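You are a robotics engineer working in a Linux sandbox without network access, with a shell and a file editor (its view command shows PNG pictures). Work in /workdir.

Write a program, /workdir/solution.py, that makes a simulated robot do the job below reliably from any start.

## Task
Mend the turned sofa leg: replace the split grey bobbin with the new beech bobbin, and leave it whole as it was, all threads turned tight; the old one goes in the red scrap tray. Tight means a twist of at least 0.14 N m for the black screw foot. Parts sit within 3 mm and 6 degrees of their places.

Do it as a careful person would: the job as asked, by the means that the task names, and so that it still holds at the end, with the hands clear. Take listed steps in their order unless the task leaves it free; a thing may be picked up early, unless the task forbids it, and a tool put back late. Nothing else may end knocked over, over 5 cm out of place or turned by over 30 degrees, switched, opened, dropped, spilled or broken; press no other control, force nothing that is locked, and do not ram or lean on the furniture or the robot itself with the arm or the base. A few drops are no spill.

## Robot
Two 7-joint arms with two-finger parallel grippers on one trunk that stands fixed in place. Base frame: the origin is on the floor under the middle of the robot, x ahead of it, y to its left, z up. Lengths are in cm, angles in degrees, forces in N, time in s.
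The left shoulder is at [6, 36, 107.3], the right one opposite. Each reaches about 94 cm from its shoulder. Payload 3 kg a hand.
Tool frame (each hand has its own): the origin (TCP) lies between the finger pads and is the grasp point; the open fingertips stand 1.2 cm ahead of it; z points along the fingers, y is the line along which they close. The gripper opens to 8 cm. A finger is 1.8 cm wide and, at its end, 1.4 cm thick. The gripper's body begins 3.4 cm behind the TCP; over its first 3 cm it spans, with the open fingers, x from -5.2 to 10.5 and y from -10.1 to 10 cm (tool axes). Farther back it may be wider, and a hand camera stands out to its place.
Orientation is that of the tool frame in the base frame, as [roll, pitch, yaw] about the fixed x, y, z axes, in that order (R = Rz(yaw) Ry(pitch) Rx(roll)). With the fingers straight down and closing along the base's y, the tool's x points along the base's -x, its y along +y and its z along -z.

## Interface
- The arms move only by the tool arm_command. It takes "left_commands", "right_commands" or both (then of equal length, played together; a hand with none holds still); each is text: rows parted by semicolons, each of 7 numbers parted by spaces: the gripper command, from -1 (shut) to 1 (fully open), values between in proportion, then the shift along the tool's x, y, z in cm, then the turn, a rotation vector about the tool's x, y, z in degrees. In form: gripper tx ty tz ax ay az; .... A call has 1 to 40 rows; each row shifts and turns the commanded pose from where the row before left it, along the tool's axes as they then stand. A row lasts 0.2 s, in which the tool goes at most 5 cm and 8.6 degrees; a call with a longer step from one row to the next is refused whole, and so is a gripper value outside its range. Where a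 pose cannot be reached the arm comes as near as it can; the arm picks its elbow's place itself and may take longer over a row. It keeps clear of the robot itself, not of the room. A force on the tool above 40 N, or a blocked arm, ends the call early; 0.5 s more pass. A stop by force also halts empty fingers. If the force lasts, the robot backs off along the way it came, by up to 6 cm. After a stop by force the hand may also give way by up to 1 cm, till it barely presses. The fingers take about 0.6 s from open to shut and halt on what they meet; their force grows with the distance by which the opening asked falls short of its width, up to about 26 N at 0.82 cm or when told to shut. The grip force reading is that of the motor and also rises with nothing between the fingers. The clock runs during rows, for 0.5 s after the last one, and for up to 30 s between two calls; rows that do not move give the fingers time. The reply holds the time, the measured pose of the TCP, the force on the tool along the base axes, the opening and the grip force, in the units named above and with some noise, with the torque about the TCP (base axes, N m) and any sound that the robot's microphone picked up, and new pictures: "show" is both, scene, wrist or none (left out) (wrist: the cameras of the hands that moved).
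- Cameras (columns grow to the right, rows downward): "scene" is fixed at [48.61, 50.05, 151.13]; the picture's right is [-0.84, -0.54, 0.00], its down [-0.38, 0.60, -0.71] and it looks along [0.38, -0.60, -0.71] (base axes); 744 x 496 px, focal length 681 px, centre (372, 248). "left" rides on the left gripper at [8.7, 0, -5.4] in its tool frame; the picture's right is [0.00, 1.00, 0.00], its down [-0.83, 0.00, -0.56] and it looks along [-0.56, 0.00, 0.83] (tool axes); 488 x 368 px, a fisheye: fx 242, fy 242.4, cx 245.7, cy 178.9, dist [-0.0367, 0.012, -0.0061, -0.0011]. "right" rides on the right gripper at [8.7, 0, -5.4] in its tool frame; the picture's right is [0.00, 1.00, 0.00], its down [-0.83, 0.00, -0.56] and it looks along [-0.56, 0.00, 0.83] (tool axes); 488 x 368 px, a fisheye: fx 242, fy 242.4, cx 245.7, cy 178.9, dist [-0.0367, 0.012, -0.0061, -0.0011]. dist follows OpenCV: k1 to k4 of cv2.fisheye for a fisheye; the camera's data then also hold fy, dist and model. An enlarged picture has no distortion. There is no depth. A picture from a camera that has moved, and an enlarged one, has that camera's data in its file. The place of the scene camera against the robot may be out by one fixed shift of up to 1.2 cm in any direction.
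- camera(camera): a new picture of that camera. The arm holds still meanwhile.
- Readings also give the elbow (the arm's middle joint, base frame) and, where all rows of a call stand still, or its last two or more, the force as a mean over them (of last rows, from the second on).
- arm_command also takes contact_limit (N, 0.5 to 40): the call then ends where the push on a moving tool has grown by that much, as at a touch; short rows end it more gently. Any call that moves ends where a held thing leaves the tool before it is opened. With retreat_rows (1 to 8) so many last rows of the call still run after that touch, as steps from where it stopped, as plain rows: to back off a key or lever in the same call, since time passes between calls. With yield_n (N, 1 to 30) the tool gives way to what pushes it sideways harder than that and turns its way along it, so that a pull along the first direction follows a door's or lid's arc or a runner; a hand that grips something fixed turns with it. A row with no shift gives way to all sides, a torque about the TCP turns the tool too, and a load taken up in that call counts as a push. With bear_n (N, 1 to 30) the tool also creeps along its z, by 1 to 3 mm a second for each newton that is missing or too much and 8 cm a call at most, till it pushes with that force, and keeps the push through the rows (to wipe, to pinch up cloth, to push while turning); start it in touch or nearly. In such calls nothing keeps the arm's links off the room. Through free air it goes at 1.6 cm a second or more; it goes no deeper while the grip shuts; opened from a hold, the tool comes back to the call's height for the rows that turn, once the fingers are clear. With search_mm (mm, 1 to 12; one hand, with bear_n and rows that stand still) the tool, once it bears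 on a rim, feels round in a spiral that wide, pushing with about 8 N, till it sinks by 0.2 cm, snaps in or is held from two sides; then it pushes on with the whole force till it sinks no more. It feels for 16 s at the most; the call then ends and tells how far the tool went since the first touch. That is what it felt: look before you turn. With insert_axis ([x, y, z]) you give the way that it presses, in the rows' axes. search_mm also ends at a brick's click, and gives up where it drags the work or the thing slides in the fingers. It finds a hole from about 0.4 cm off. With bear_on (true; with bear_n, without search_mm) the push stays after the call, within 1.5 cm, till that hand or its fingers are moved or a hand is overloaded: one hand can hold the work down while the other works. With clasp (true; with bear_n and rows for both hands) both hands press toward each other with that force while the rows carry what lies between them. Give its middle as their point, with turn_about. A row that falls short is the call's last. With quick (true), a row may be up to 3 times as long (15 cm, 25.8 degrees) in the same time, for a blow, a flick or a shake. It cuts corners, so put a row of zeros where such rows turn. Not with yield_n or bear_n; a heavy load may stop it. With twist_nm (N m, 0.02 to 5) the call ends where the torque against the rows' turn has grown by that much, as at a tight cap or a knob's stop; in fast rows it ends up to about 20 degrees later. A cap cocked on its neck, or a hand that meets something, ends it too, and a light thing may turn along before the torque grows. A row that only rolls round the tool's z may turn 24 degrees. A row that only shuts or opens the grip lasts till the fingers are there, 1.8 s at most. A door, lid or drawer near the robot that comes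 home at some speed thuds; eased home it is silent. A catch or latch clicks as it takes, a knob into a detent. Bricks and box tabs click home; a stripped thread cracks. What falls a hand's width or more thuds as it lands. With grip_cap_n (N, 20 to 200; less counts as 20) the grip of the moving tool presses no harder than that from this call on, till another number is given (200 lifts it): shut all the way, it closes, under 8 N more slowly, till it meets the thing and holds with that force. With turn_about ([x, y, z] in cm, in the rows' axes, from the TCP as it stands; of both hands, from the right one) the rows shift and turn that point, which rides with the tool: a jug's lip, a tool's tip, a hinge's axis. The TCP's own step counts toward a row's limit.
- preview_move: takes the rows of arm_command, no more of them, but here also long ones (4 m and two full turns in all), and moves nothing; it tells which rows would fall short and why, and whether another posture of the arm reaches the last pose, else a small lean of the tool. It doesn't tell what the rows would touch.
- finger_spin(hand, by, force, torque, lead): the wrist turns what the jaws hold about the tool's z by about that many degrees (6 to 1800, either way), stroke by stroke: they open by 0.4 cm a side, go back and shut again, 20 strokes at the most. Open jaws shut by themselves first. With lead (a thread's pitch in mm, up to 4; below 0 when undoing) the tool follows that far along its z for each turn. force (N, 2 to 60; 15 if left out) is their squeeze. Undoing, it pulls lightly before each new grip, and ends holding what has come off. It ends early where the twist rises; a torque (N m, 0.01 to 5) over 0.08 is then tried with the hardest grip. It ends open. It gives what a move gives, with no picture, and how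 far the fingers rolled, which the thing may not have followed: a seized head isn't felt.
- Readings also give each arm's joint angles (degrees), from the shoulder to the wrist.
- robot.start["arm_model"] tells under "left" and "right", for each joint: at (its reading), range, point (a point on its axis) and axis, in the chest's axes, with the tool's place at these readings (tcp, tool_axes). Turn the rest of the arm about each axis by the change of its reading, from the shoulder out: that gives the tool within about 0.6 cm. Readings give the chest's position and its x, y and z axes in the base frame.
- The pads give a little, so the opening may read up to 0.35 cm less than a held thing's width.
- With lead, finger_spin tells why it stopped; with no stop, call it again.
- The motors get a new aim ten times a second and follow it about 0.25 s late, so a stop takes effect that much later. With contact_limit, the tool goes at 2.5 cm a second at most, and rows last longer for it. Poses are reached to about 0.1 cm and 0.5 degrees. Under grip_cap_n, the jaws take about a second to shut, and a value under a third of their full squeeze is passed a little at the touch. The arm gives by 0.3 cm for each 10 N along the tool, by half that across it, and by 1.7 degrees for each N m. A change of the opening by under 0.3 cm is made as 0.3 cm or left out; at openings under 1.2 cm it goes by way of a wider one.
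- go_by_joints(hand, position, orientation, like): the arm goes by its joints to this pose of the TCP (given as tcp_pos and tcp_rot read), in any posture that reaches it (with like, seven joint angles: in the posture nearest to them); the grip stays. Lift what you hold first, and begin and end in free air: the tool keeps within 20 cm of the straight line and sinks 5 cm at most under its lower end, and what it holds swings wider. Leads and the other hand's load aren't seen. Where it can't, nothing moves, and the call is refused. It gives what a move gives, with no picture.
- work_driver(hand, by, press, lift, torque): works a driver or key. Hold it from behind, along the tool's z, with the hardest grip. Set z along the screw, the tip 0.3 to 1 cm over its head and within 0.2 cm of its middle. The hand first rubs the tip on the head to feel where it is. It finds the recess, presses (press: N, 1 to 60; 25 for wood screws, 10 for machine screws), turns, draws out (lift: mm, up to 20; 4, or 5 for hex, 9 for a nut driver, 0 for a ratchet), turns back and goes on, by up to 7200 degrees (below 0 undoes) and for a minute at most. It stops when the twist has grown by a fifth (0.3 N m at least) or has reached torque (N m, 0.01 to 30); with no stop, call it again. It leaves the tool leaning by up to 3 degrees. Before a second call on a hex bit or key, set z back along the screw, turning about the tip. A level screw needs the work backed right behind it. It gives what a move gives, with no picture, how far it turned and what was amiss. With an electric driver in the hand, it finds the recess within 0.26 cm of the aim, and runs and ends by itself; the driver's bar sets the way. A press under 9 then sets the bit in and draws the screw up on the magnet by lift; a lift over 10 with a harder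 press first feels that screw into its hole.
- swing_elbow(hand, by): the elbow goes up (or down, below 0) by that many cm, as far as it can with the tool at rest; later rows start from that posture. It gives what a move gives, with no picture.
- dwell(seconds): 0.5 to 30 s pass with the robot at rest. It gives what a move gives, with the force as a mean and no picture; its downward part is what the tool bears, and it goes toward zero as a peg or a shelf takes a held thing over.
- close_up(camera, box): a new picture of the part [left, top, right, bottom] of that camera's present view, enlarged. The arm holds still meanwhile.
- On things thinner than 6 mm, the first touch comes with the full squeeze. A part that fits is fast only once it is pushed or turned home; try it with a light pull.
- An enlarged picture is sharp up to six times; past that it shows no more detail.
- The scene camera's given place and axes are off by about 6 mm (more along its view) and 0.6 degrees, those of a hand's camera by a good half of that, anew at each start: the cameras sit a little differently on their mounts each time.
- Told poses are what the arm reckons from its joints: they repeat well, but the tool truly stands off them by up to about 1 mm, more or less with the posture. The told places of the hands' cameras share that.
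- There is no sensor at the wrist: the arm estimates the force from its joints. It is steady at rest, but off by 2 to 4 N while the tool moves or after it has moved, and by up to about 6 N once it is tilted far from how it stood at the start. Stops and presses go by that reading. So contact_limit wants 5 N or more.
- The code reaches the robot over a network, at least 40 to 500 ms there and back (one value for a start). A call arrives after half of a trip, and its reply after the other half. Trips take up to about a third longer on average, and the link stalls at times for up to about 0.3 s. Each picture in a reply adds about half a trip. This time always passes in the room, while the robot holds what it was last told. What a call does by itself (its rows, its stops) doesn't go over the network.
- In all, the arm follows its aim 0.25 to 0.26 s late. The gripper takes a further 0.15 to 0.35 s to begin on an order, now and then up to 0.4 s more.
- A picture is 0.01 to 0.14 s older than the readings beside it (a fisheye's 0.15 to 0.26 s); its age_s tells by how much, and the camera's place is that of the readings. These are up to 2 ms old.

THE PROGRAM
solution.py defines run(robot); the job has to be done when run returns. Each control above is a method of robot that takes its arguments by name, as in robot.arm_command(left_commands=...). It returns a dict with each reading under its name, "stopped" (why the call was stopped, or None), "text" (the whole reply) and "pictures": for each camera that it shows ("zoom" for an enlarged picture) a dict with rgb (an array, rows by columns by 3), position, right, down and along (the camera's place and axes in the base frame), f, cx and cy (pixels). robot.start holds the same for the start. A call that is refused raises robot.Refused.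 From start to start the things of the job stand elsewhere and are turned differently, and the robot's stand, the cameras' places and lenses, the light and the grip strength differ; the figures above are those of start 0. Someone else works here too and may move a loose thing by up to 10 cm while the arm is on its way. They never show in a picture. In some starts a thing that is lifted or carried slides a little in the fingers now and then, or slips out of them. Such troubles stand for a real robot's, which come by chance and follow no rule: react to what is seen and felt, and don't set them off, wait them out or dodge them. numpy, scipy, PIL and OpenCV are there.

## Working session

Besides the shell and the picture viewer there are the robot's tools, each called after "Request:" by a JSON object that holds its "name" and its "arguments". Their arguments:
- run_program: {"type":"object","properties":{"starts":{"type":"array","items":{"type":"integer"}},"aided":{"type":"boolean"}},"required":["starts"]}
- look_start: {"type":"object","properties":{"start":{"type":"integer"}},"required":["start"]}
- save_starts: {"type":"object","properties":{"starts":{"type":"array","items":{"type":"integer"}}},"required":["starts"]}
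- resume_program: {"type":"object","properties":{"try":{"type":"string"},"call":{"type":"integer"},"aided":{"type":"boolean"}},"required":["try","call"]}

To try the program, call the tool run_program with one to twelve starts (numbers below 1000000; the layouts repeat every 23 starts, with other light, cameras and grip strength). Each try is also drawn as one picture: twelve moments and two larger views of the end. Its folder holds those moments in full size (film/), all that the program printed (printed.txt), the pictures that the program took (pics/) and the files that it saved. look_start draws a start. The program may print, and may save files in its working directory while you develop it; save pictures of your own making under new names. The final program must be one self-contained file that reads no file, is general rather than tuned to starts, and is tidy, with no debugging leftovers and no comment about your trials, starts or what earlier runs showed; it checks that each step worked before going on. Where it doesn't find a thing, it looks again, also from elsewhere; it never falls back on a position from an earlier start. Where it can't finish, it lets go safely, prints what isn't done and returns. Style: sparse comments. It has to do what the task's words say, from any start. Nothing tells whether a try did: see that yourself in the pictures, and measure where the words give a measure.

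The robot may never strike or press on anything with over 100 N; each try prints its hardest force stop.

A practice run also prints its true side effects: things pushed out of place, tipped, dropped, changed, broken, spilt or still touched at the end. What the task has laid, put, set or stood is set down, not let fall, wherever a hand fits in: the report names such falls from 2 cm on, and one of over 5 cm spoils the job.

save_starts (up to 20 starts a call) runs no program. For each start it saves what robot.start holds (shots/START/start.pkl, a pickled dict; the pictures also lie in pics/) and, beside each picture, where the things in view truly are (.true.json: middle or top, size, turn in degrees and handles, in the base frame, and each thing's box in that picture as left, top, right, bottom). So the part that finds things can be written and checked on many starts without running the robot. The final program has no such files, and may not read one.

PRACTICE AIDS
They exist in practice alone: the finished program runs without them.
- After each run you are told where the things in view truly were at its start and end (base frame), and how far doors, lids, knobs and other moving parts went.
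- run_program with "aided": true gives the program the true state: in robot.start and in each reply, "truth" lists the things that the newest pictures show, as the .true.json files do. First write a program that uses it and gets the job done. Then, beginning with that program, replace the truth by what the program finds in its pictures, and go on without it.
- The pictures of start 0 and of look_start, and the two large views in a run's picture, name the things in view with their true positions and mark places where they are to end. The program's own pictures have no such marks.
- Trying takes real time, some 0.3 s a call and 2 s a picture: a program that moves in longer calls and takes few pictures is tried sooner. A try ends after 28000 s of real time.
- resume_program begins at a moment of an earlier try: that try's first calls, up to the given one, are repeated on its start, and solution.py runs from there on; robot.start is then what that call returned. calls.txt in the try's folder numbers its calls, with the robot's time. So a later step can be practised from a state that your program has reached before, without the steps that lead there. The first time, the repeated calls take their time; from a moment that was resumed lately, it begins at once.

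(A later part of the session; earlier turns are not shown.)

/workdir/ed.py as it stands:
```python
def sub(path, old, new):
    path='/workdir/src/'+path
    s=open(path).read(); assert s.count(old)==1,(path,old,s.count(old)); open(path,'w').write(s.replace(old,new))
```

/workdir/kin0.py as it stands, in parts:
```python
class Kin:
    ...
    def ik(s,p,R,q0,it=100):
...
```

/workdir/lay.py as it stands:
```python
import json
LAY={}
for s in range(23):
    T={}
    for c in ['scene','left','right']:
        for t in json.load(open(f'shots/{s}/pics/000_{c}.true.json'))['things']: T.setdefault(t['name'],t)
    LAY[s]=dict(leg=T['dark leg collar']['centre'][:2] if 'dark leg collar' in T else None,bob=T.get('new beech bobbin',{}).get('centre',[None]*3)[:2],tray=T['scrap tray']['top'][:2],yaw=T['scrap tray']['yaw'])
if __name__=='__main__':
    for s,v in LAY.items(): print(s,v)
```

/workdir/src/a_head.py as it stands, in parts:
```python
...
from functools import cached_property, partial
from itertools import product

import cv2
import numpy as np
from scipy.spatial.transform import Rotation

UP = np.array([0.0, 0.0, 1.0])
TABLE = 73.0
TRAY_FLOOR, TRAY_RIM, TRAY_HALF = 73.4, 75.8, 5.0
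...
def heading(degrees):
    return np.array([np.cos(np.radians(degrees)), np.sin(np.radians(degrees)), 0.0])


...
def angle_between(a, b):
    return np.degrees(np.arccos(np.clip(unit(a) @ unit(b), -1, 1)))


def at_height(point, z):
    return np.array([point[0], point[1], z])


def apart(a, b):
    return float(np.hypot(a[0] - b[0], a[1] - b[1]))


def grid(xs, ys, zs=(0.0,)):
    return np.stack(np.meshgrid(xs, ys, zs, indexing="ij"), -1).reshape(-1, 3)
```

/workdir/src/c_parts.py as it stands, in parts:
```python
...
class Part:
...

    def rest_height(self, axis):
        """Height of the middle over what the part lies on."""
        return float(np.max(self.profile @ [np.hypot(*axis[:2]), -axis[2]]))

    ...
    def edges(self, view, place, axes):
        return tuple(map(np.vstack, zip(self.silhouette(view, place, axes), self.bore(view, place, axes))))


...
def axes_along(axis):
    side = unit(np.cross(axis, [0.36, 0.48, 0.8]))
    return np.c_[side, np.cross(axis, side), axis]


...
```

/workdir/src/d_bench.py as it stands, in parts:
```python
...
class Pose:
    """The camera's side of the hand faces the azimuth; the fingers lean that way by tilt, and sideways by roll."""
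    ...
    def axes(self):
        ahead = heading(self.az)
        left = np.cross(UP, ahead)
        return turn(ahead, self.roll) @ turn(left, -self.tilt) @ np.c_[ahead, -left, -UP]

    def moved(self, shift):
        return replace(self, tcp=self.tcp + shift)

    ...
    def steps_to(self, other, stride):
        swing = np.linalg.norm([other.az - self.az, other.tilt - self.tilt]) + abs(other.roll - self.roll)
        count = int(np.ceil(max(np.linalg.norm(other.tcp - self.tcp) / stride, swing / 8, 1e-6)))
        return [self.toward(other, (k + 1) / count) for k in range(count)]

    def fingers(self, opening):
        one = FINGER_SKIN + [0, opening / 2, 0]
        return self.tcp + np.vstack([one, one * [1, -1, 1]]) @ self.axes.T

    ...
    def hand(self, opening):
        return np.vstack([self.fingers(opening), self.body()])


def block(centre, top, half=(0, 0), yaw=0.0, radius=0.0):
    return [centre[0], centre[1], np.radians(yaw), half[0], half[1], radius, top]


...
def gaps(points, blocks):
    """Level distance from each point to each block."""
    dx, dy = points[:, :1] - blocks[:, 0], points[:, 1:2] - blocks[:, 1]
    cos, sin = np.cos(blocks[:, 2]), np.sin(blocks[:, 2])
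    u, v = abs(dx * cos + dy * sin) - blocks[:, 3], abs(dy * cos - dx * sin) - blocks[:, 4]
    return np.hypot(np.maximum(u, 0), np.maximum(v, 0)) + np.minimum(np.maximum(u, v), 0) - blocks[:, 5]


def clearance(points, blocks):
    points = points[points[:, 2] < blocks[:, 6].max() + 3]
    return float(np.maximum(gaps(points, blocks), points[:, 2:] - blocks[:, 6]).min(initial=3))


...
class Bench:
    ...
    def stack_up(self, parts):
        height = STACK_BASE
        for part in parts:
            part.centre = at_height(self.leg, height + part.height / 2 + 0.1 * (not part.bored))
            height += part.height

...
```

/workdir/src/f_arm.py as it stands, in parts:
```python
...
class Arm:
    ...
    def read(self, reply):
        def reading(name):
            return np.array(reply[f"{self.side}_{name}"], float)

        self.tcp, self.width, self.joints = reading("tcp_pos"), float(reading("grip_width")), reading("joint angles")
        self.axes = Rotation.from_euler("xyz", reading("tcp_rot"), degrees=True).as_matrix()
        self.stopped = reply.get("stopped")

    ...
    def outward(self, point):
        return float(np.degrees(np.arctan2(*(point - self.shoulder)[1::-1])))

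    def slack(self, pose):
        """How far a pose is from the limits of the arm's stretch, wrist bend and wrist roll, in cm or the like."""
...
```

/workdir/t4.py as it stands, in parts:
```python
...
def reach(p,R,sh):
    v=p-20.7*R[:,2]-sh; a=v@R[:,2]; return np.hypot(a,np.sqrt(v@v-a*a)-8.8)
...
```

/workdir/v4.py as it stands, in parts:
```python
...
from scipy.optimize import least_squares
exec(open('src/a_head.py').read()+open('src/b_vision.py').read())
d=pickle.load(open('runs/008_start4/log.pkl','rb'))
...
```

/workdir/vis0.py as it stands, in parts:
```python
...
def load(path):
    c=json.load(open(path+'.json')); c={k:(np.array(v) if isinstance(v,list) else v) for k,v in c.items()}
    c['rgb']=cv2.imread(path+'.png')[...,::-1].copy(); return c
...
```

Request:
{"name": "resume_program", "arguments": {"try": "017_start59", "call": 133, "aided": true}}

```text
start 59: the program ran to its end; ended at 381 s after 43 calls; force stops 0; side effects: leg bobbin is still touched; picture: runs/020_start59/film.png
truly, at the start (base frame, cm): new beech bobbin middle [59.1, 0.6, 74.2], turned -14.0 degrees; dark leg collar middle [76.5, 1.5, 77.8], turned -90.0 degrees; grey leg baluster middle [76.5, 1.5, 79.6], turned -90.0 degrees; white leg bead middle [76.5, 1.5, 81.5], turned -90.0 degrees; brass leg ferrule middle [76.5, 1.5, 82.6], turned -90.0 degrees; black screw foot middle [76.5, 1.5, 84.1], turned -90.0 degrees; split grey bobbin middle [76.5, 1.5, 76.0], turned -90.0 degrees; scrap tray top [73.6, -12.3, 73.4], turned -90.0 degrees; green velvet swatch middle [64.0, 28.8, 74.4], turned -90.0 degrees; teal corduroy swatch middle [62.0, 36.4, 74.4], turned -90.0 degrees; brass post cap middle [60.0, 42.8, 73.6], turned -90.0 degrees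; ribbed card rest middle [72.0, 32.6, 73.6], turned -90.0 degrees; brass post cap middle [60.0, 47.6, 73.6], turned -90.0 degrees; red canvas swatch middle [78.0, 28.8, 74.4], turned -90.0 degrees; blue twill swatch middle [78.2, 36.4, 74.4], turned -90.0 degrees; sample book back board middle [74.2, 45.2, 76.0], turned -90.0 degrees
truly, at the end (base frame, cm): new beech bobbin middle [76.6, 1.5, 87.0], turned -6.0 degrees; dark leg collar middle [65.1, 18.5, 73.5], turned -90.0 degrees; grey leg baluster middle [63.5, -7.0, 74.3], turned -84.0 degrees; white leg bead middle [60.6, 11.0, 73.6], turned -77.0 degrees; brass leg ferrule middle [71.0, 12.5, 73.5], turned -102.0 degrees; black screw foot middle [66.6, 5.0, 73.9], turned 69.0 degrees; split grey bobbin middle [73.8, -12.3, 74.6], turned -164.0 degrees; scrap tray top [73.6, -12.3, 73.4], turned -90.0 degrees; red scrap tray middle [73.6, -12.3, 74.4], turned -90.0 degrees; sofa leg leaflet middle [99.2, 1.5, 86.3], turned -90.0 degrees; red canvas swatch middle [78.0, 28.8, 74.4], turned -90.0 degrees; green velvet swatch middle [64.0, 28.8, 74.4], turned -90.0 degrees; ribbed card rest middle [72.0, 32.6, 73.6], turned -90.0 degrees; teal corduroy swatch middle [62.0, 36.4, 74.4], turned -90.0 degrees; brass post cap middle [60.0, 42.8, 73.6], turned -90.0 degrees; blue twill swatch middle [78.2, 36.4, 74.4], turned -90.0 degrees
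4.73 ring [76.4, 1.5, 85.9] tilt 0 rel [ 0.08  0.04 -0.51]  t276.4
  search tcp [76.4   1.45 78.33] f [1.8 0.2 0.4] w 4.73 ring [76.5, 1.5, 77.8] tilt 0 rel [ 0.1   0.05 -0.53]  t289.3
    []
  up tcp [76.28  1.38 87.59] f [ 1.5 -1.7 -2.2] w 4.73 ring [76.4, 1.4, 87.0] tilt 0 rel [ 0.12  0.02 -0.59]  t292.4
above (40, 0, 0.5) tcp [76.94  1.52 86.48] f [ 1.3 -2.4 -0.9] w 4.73 ring [77.0, 1.5, 85.9] tilt 0 rel [ 0.06 -0.02 -0.58]  t294.6
  search tcp [76.44  1.46 78.47] f [ 0.6 -2.1  3.2] w 4.71 ring [76.5, 1.5, 77.9] tilt 2 rel [ 0.06  0.04 -0.57]  t308.5
    ['the right tool went since the first touch: [-0.53, -0.08, -7.41]']
  up tcp [76.48  1.43 87.6 ] f [ 0.1 -1.3 -1.6] w 4.71 ring [76.6, 1.4, 87.0] tilt 2 rel [ 0.12 -0.03 -0.6 ]  t311.5
above (45, 0, 0) tcp [76.27  1.44 86.39] f [ 0.3 -3.  -2. ] w 4.71 ring [76.4, 1.5, 85.8] tilt 2 rel [ 0.13  0.06 -0.59]  t313.8
  search tcp [76.33  1.48 78.46] f [ 3. -2.  0.] w 4.71 ring [76.5, 1.5, 77.9] tilt 2 rel [ 0.17  0.02 -0.56]  t326.6
    []
  up tcp [76.26  1.46 87.62] f [ 0.4 -1.7 -1.5] w 4.71 ring [76.4, 1.5, 87.1] tilt 2 rel [ 0.14  0.04 -0.52]  t329.8
above (32, 0, 0) tcp [76.74  1.65 86.39] f [-0.2 -2.  -0.2] w 4.71 ring [76.7, 1.6, 85.8] tilt 11 rel [-0.04 -0.05 -0.59]  t332.1
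  search tcp [76.47  1.5  78.4 ] f [-0.5 -1.7  1.6] w 4.71 ring [76.5, 1.5, 77.8] tilt 2 rel [ 0.03  0.   -0.6 ]  t343.2
    ['the right tool went since the first touch: [-0.15, -0.07, -6.4]']
  up tcp [76.45  1.55 87.52] f [ 0.1 -0.1 -1.4] w 4.71 ring [76.5, 1.6, 86.9] tilt 2 rel [ 0.05  0.05 -0.62]  t346.3
above (40, 4, 0) tcp [76.31  1.26 86.47] f [ 0.5 -1.7 -1. ] w 4.71 ring [76.4, 1.3, 85.9] tilt 6 rel [ 0.09  0.04 -0.57]  t348.4
  search tcp [76.41  1.45 78.46] f [ 0.9 -0.8  1.5] w 4.68 ring [76.5, 1.5, 77.9] tilt 2 rel [ 0.09  0.05 -0.56]  t359.3
    ['the right tool went since the first touch: [0.02, 0.07, -5.75]']
  up tcp [76.41  1.46 87.64] f [ 0.  -2.3 -1.6] w 4.68 ring [76.5, 1.5, 87.1] tilt 2 rel [ 0.09  0.04 -0.54]  t362.4
above (40, 0, 0.9) tcp [77.29  1.51 86.4 ] f [-0.3 -1.6 -0.8] w 4.68 ring [77.4, 1.5, 85.8] tilt 2 rel [ 0.11 -0.01 -0.6 ]  t364.6
  search tcp [76.49  1.47 84.52] f [ 0.7 -2.   5.9] w 4.68 ring [76.6, 1.5, 84.0] tilt 8 rel [ 0.11  0.03 -0.52]  it sank and bears again, or is held from two sides; the com t379.1
    ['the right tool went since the first touch: [-0.81, 0.0, -1.37]']
  up tcp [76.53  1.46 87.57] f [-0.3 -2.  -2. ] w 4.68 ring [76.6, 1.5, 87.0] tilt 8 rel [ 0.07  0.04 -0.57]  t381.0
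```

```bash
cd /workdir && cp -r src src_v1 && cat > t12.py <<'EOF'
from dev import *
s=pickle.load(open('shots/0/start.pkl','rb'))
for side in ('right','left'):
    print(side,[ (j['range']) for j in s['arm_model'][side]['joints']] if 'joints' in s['arm_model'][side] else s['arm_model'][side].keys())
print(len(BODY_SKIN),len(FINGER_SKIN))
class R: start=s
j=Job(R); a=j.right
for name,sw,t in (('top',10,0),('back20',180,-20),('away20',0,-20),('left20',90,-20),('right20',270,-20),('t20',0,20),('t40',0,40),('t50',0,50),('sw66t50',60,50),('sw90t50',90,50),('sw120t50',120,50)):
    ok=[d for d in np.arange(40,95,.5) if a.slack(Pose(at_height(a.shoulder+d*heading(25),74.8),25-sw,t))>0.3]
    print(name, ok and (ok[0],ok[-1]))
EOF
python3 t12.py; cat kin0.py | head -40
```

```text
right dict_keys(['at', 'range', 'point', 'axis', 'slides', 'tcp', 'tool_axes'])
left dict_keys(['at', 'range', 'point', 'axis', 'slides', 'tcp', 'tool_axes'])
3328 182
top (np.float64(40.0), np.float64(79.0))
back20 (np.float64(40.0), np.float64(85.0))
away20 (np.float64(40.0), np.float64(72.0))
left20 (np.float64(40.0), np.float64(78.5))
right20 (np.float64(40.0), np.float64(78.5))
t20 (np.float64(40.0), np.float64(85.0))
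t40 (np.float64(63.0), np.float64(88.0))
t50 (np.float64(73.5), np.float64(88.0))
sw66t50 (np.float64(40.0), np.float64(83.5))
sw90t50 (np.float64(40.0), np.float64(76.0))
sw120t50 (np.float64(40.0), np.float64(68.0))
class Kin:
    def __init__(s,start,side):
        m=start['arm_model'][side]
        C=np.array(start['chest axes']).T; c=np.array(start['chest position'])
        s.at=np.array(m['at']); s.lo,s.hi=np.array(m['range']).T
        s.pt=np.array(m['point'])@C.T+c; s.ax=np.array(m['axis'])@C.T; s.ax/=np.linalg.norm(s.ax,axis=1)[:,None]
        s.tcp=C@np.array(m['tcp'])+c; s.R=C@np.array(m['tool_axes']).T
    def fk(s,q):
        R=np.eye(3);t=np.zeros(3);P=[];A=[]
        for i in range(7):
            P.append(R@s.pt[i]+t);A.append(R@s.ax[i])
            Ri=Rot.from_rotvec(s.ax[i]*np.radians(q[i]-s.at[i])).as_matrix()
            t=t+R@(s.pt[i]-Ri@s.pt[i]); R=R@Ri
        return R@s.tcp+t,R@s.R,np.array(P),np.array(A)
    def ik(s,p,R,q0,it=100):
        q=np.array(q0,float)
        for k in range(it):
            pp,RR,P,A=s.fk(q)
            e=np.r_[np.array(p)-pp,20*Rot.from_matrix(R@RR.T).as_rotvec()]
            if np.linalg.norm(e)<0.02: return q,0
            J=np.r_[np.cross(A,pp-P).T,20*A.T]
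            dq=np.degrees(J.T@np.linalg.solve(J@J.T+4*np.eye(6),e))
            q=np.clip(q+dq*min(1,15/np.abs(dq).max()),s.lo+3,s.hi-3)
        return q,np.linalg.norm(e)
```

```bash
cd /workdir && cat > t12.py <<'EOF'
from dev import *
s=pickle.load(open('shots/0/start.pkl','rb'))
for side in ('right','left'): print(side,s['arm_model'][side]['range'],s['arm_model'][side]['at'])
Rot=Rotation
exec(open('kin0.py').read())
K=Kin(s,'right')
class R: start=s
j=Job(R); a=j.right
q0=[25,45,0,100,-20,20,-160]
for name,sw,t,d in (('top',10,0,70),('back20',180,-22,80),('back20',180,-22,65),('away20',0,-22,70),('away20',0,-22,58),('left20',90,-22,70),('right20',270,-22,70),('sw60t50',60,50,68),('sw90t50',90,50,65)):
    p=Pose(at_height(a.shoulder+d*heading(25),74.8),25-sw,t)
    q=np.array(q0,float); q[6]+=sw
    q,e=K.ik(p.tcp,p.axes,q); print(name,d,np.round(q),e,round(a.slack(p),1))
EOF
python3 t12.py
```

```text
right [[-164.0, 164.0], [-99.0, 99.0], [-164.0, 164.0], [6.0, 174.0], [-164.0, 164.0], [-33.0, 179.0], [-209.0, 119.0]] [4.71, -19.09, 4.63, 129.88, 1.62, 69.15, 8.49]
left [[-164.0, 164.0], [-99.0, 99.0], [-164.0, 164.0], [6.0, 174.0], [-164.0, 164.0], [-33.0, 179.0], [-209.0, 119.0]] [7.08, -13.88, 7.86, 135.81, 2.17, 57.81, 13.58]
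top 70 [  16.   54.   10.   87.  -13.   41. -163.] 0 6.5
back20 80 [ 18.  65.   8.  73. -16.  21.   9.] 0 5.7
back20 65 [ 21.  45.   1. 114. -22.  -1.  18.] 0 7.8
away20 70 [  20.   71.   10.   51.   -9.   81. -177.] 0 1.6
away20 58 [  15.   46.   11.   98.  -10.   59. -174.] 0 4.8
left20 70 [ -1.  59.  27.  85.  -2.  43. -99.] 0 8.9
right20 70 [ 34.  55.  -7.  84. -23.  46. 112.] 0 3.2
sw60t50 68 [ 67.  61. -40. 101. -42.  22. -59.] 0 12.3
sw90t50 65 [ 55.  58. -23.  90. -36.  55. -50.] 0 11.1
```

```bash
cd /workdir && cat > src/g_plan.py <<'EOF'


# ---------------------------------------------------------------- choosing poses

RING_TILT, LEAST_TILT, MOST_TILT = 40.0, -24.0, 50.0
TIP_GAP, ENOUGH_ROOM, LEAST_ROOM = 0.2, 1.2, 0.3
SAFE_LEAN = 35.0


def opening_for(part):
    return 2 * part.radius + 1.3


def grip_pose(part, centre, axis, az, tilt, roll=0.0, back=0.0, rise=0.0):
    """The open hand about a resting part, its fingertips no lower than what the part rests on."""
    pose = Pose(centre - (back + 0.1 * np.sign(tilt)) * heading(az), az, tilt, roll)
    across = pose.axes[:, 1]
    upward = UP - across[2] * across
    sunk = centre[2] - part.rest_height(axis) + TIP_GAP - pose.fingers(opening_for(part))[:, 2].min()
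    return pose.moved((max(sunk, 0.2) + rise) * upward / upward[2])


def room_for(arm, pose, opening, blocks, least=-np.inf):
    """The smaller of the arm's slack and the hand's clearance; exact only down to the least that is of use."""
    room = min(ENOUGH_ROOM, arm.slack(pose), arm.slack(pose.moved(5 * UP)))
    if room >= least:
        room = min(room, clearance(pose.fingers(opening), blocks))
    if room >= least:
        body = pose.body()
        room = min(room, clearance(body, blocks), body[:, 2].min() - TABLE + 0.3)
    return room


def best_pose(options, opening, blocks, least=LEAST_ROOM):
    """Of (cost, arm, pose) options the one with most room for its cost, as (arm, pose), or None."""
    best, best_score = None, -np.inf
    for cost, arm, pose in sorted(options, key=lambda option: option[0]):
        if ENOUGH_ROOM - cost <= best_score:
            break
        room = room_for(arm, pose, opening, blocks, max(least, best_score + cost))
        if room >= least and room - cost > best_score:
            best, best_score = (arm, pose), room - cost
    return best


def swings(arm, point, tilt):
    """Azimuths for the hand at a point, each with a cost."""
    span = range(-20, 290, 10) if abs(tilt) < 26 else range(-24, 67, 6)
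    return [(0.004 * abs(swing), arm.outward(point) + arm.sign * swing) for swing in span]


def working_grips(arms, part, centre):
    """Grips from which a standing part can go straight onto the rod."""
    tilt = RING_TILT if part.bored else 0.0
    return [(cost + 0.4 * rank, arm, grip_pose(part, centre, UP, az, tilt))
            for rank, arm in enumerate(arms) for cost, az in swings(arm, centre, tilt)]


def standing_tilt(part, axis):
    """For a part's axis in the hand: the tilt of the hand that stands it up best, and the lean that is left."""
    tilts = np.arange(LEAST_TILT, MOST_TILT + 1)
    cosines = np.sin(np.radians(tilts)) * axis[0] - np.cos(np.radians(tilts)) * axis[2]
    cosines = abs(cosines) if part.reversible else cosines
    return tilts[cosines.argmax()], np.degrees(np.arccos(min(cosines.max(), 1)))


def any_grip(arms, part, blocks):
    """A grip on a part that is hard to reach or does not stand, to set it down better: (arm, pose), or None."""
    def pose_of(arm, x):
        return grip_pose(part, part.centre, part.axis, arm.outward(part.centre) + arm.sign * x[0], *x[1:])

    def fault(x, arm):
        pose = pose_of(arm, x)
        if arm.slack(pose) < 0 or (abs(pose.tilt) > 26 and x[0] > 70):
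            return 1000 + abs(pose.tilt) / 50 - min(arm.slack(pose), 0)
        axis, room = part.axis @ pose.axes, room_for(arm, pose, opening_for(part), blocks)
        skew = np.degrees(np.arcsin(min(abs(axis[1]), 1)))
        lean = standing_tilt(part, axis)[1]
        return (0.02 * min(skew, 25) + 0.015 * min(max(lean - 10, 0), 130) + 1.5 * (lean > SAFE_LEAN) + 0.5 * x[3]
                + 0.5 * x[4] + 0.0005 * abs(x[0]) - room + 100 * max(LEAST_ROOM + 0.05 - room, 0))

    bounds = [(-26, 296), (LEAST_TILT, MOST_TILT), (-16, 16), (0, 0.8), (0, 0.6)]
    found = [(differential_evolution(fault, bounds, (arm,), popsize=14, maxiter=40, tol=0, polish=False), arm)
             for arm in arms]
    return best_pose([(result.fun, arm, pose_of(arm, result.x)) for result, arm in found if result.fun < 1000],
                     opening_for(part), blocks)


def set_down_poses(arm, spot, tilts):
    """Poses that rest the held part on a spot; the first tilt is liked best."""
    options = []
    for tilt in tilts:
        level = Pose(spot, 0.0, tilt)
        under_part = arm.held.rest_height(level.axes @ arm.held_axis) - (level.axes @ arm.offset)[2]
        height = spot[2] + max(under_part, spot[2] + TIP_GAP - level.fingers(0)[:, 2].min())
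        for cost, az in swings(arm, spot, tilt):
            pose = Pose(spot, az, tilt)
            pose = replace(pose, tcp=at_height(spot - pose.axes @ arm.offset, height))
            options.append((cost + 0.08 * abs(tilt - tilts[0]), arm, pose))
    return options


def free_spots(bench, part):
    """Places on the table for a part, best first: near the leg, but well off other things and the table's edges."""
    spots = bench.leg + grid(np.arange(-22, 11, 1.5), np.arange(-19, 23, 1.5), [TABLE])
    blocks = bench.blocks(without=[part])
    if bench.tray is not None:
        blocks = np.vstack([blocks, block(bench.tray, TRAY_RIM, (TRAY_HALF, TRAY_HALF), bench.tray_yaw)])
    gap, inside = gaps(spots, blocks).min(1) - part.radius, bench.inside(spots) - part.radius
    cost = 0.1 * np.linalg.norm((spots - bench.leg)[:, :2], axis=1) + np.maximum(4 - gap, 0) + np.maximum(6 - inside, 0)
    return [spots[k] for k in np.argsort(cost) if gap[k] > 1.2 and inside[k] > 2]


def route(arm, goal):
    """Poses from where the hand is to the goal; wide turns are made on the spot, with the hand upright."""
    start = arm.pose
    near = at_height(arm.shoulder + 66 * heading(arm.outward(goal.tcp)), max(start.tcp[2], goal.tcp[2]))
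    ways = [[Pose(place, start.az), Pose(place, goal.az)] for place in (start.tcp, goal.tcp, near)]
    if abs(goal.az - start.az) < 70 or max(abs(start.tilt), abs(goal.tilt)) < 5:
        ways.insert(0, [])
    routes = [[start] + [p for a, b in zip([start, *way], [*way, goal]) for p in a.steps_to(b, 2.5)] for way in ways]
    enough = min(LEAST_ROOM, arm.slack(start), arm.slack(goal)) - 0.2
    return max(routes, key=lambda poses: min(enough, *map(arm.slack, poses)))


def viewpoint(arm, target, eyes):
    """A pose that has the target in view from the first of the eyes that the arm can reach."""
    def worth(option):
        rank, pose = option
        aside = angle_between(pose.axes @ arm.mount[1][2], target - pose.tcp - pose.axes @ arm.mount[0])
        return 3 * min(arm.slack(pose), 1.5) - 0.1 * max(aside - 15, 0) - 0.3 * rank

    poses = [(rank + swing / 40 + abs(tilt - 34) / 50, Pose(eye, arm.outward(eye) + arm.sign * swing, tilt))
             for rank, eye in enumerate(eyes) for swing in (0, 30, 60) for tilt in (34, 42, 50, 25, 15, 0)]
    return max(((rank, p.moved(-p.axes @ arm.mount[0])) for rank, p in poses), key=worth)[1]
EOF
python3 - <<'EOF'
from ed import sub
sub('a_head.py','from itertools import product\n','')
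sub('a_head.py','from scipy.spatial','from scipy.optimize import differential_evolution\nfrom scipy.spatial')
EOF
cat > t13.py <<'EOF'
from dev import *
from lay import LAY
class R: start=pickle.load(open('shots/0/start.pkl','rb'))
for s in (2,9,16,21,8,22):
    L=LAY[s]
    j=Job(R); b=j.bench; b.leg=np.r_[L['leg'],0]; b.tray=np.r_[L['tray'],0]; b.tray_yaw=L['yaw']; b.stack_up(j.stack)
    for p in j.stack: p.where='hand'
    j.new.centre=np.r_[L['bob'],74.25]
    for k in range(2):
        t0=time.time(); blocks=b.blocks([j.new])
        f=any_grip([j.right,j.left],j.new,blocks)
        if f: a,p=f; print(s,a.side,'sw%.0f t%.0f r%.0f'%((p.az-a.outward(p.tcp))*a.sign,p.tilt,p.roll),p.tcp-j.new.centre,round(clearance(p.hand(6.3),blocks),2),round(a.slack(p),1),'%.1fs'%(time.time()-t0))
        else: print(s,None)
EOF
python3 t13.py
```

```text
2 left sw1 t24 r-16 [0.11 0.53 1.86] 0.86 0.9 9.9s
2 left sw0 t24 r-16 [0.11 0.54 1.89] 0.88 0.9 9.7s
9 left sw33 t12 r-0 [-0.1  -0.03  0.31] 1.32 3.4 9.7s
9 left sw28 t12 r-0 [-0.1  -0.02  0.32] 1.23 3.7 9.1s
16 left sw16 t17 r-12 [-0.07  0.27  1.26] 1.2 1.4 8.1s
16 left sw195 t-16 r11 [-0.05  0.24  1.21] 1.2 1.2 9.4s
21 right sw179 t-17 r-9 [-0.   -0.26  1.55] 1.1 1.1 6.3s
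21 right sw-5 t20 r11 [-0.1  -0.3   1.23] 0.86 1.6 7.2s
8 left sw-1 t31 r-0 [-0.1   0.03  0.44] 1.63 4.7 9.2s
8 left sw-1 t34 r-0 [-0.1   0.03  0.45] 1.41 4.7 8.4s
22 left sw28 t19 r0 [-0.1  -0.01  0.38] 1.41 2.3 11.1s
22 left sw-9 t31 r-0 [-0.09  0.05  0.44] 1.24 2.6 12.2s
```

```bash
cd /workdir && python3 - <<'EOF'
from ed import sub
sub('g_plan.py','''def any_grip(''','''def bite(part, pose):
    """How far inside the rims of both pads the part's widest points lie."""
    x, y, z = ((part.centre - pose.tcp + part.skin @ axes_along(part.axis).T) @ pose.axes).T
    inside = np.min([0.9 - abs(x), 1.2 - z, z + 0.6], 0)
    return min((inside - 6 * (side.max() - side)).max() for side in (y, -y))


def any_grip(''')
sub('g_plan.py','''        return (0.02 * min(skew, 25) + 0.015 * min(max(lean - 10, 0), 130) + 1.5 * (lean > SAFE_LEAN) + 0.5 * x[3]
                + 0.5 * x[4] + 0.0005 * abs(x[0]) - room + 100 * max(LEAST_ROOM + 0.05 - room, 0))
''','''        return (0.02 * min(skew, 25) + 0.015 * min(max(lean - 10, 0), 130) + 1.5 * (lean > SAFE_LEAN) + 0.001 * x[0]
                - 2 * min(bite(part, pose), 0.6) - room + 100 * max(LEAST_ROOM + 0.05 - room, 0))
''')
EOF
sed -i "s/round(a.slack(p),1),'%.1fs'/round(a.slack(p),1),'bite %.2f'%bite(j.new,p),'%.1fs'/; s/(2,9,16,21,8,22)/(2,16,21)/" t13.py; python3 t13.py
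```

```text
2 left sw183 t-24 r9 [0.31 0.07 1.15] 0.35 0.4 bite 0.21 11.2s
2 left sw5 t21 r-9 [-0.1   0.23  1.14] 0.42 0.4 bite 0.07 11.2s
16 left sw194 t-16 r2 [-0.09  0.03  0.53] 0.47 0.5 bite 0.61 10.3s
16 left sw14 t16 r-2 [-0.14  0.04  0.51] 0.46 0.5 bite 0.61 11.5s
21 right sw178 t-17 r-0 [0.28 0.11 0.44] 0.58 0.6 bite 0.66 8.5s
21 right sw-16 t14 r0 [-0.41 -0.3   0.36] 0.54 0.6 bite 0.63 8.6s
```

```bash
cd /workdir && python3 - <<'EOF'
from ed import sub
sub('g_plan.py','''    bounds = [(-26, 296), (LEAST_TILT, MOST_TILT), (-16, 16), (0, 0.8), (0, 0.6)]
''','''    bounds = [(-26, 70), (0, 45)] if part.stands() else [(-26, 296), (LEAST_TILT, MOST_TILT)]
    bounds += [(-14, 14), (-0.3, 0.9), (0, 0.5)]
''')
sub('g_plan.py','popsize=14, maxiter=40','popsize=12, maxiter=60')
sub('c_parts.py','''    def rest_height(''','''    def stands(self):
        return self.axis[2] > 0.97

    def rest_height(''')
EOF
python3 t13.py
cat > t14.py <<'EOF'
from dev import *
import sys
class R: start=pickle.load(open('shots/0/start.pkl','rb'))
ly=float(sys.argv[1])
for x in (85.7,84,82.4):
    out=[]
    for dy in (-18,-14,-10,-6,-3,0,3,6,10,14,20):
        j=Job(R); b=j.bench; b.leg=np.r_[76.5,ly,0]; b.stack_up(j.stack)
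        for p in j.stack: p.where='hand'
        j.new.centre=np.r_[x,ly+dy,74.25]; blocks=b.blocks([j.new])
        if best_pose(working_grips([j.right,j.left],j.new,j.new.centre),6.3,blocks): out.append('%3d work     '%dy); continue
        arms=[a for a in (j.right,j.left) if apart(a.shoulder,j.new.centre)<89.5]
        f=any_grip(arms,j.new,blocks)
        out.append('%3d %s'%(dy,'%s%.2f/%.2f'%(f[0].side[0],room_for(*f,6.3,blocks),bite(j.new,f[1])) if f else '--------- '))
    print(x,'|'.join(out),flush=True)
EOF
(python3 t14.py 1.5 > my/cov1.txt 2>&1; python3 t14.py -8.5 > my/cov2.txt 2>&1) &
sleep 1
```

```text
2 left sw3 t23 r-9 [0.24 0.09 1.1 ] 0.35 0.4 bite 0.22 17.0s
2 left sw3 t23 r-9 [0.24 0.08 1.07] 0.35 0.4 bite 0.24 15.9s
16 left sw14 t16 r-2 [-0.12  0.04  0.52] 0.49 0.5 bite 0.60 16.5s
16 left sw14 t16 r-2 [-0.11  0.04  0.52] 0.49 0.5 bite 0.60 15.4s
21 right sw7 t18 r-0 [0.18 0.04 0.59] 0.57 1.0 bite 0.63 14.7s
21 right sw7 t18 r-0 [0.19 0.04 0.62] 0.57 1.0 bite 0.61 13.5s
```

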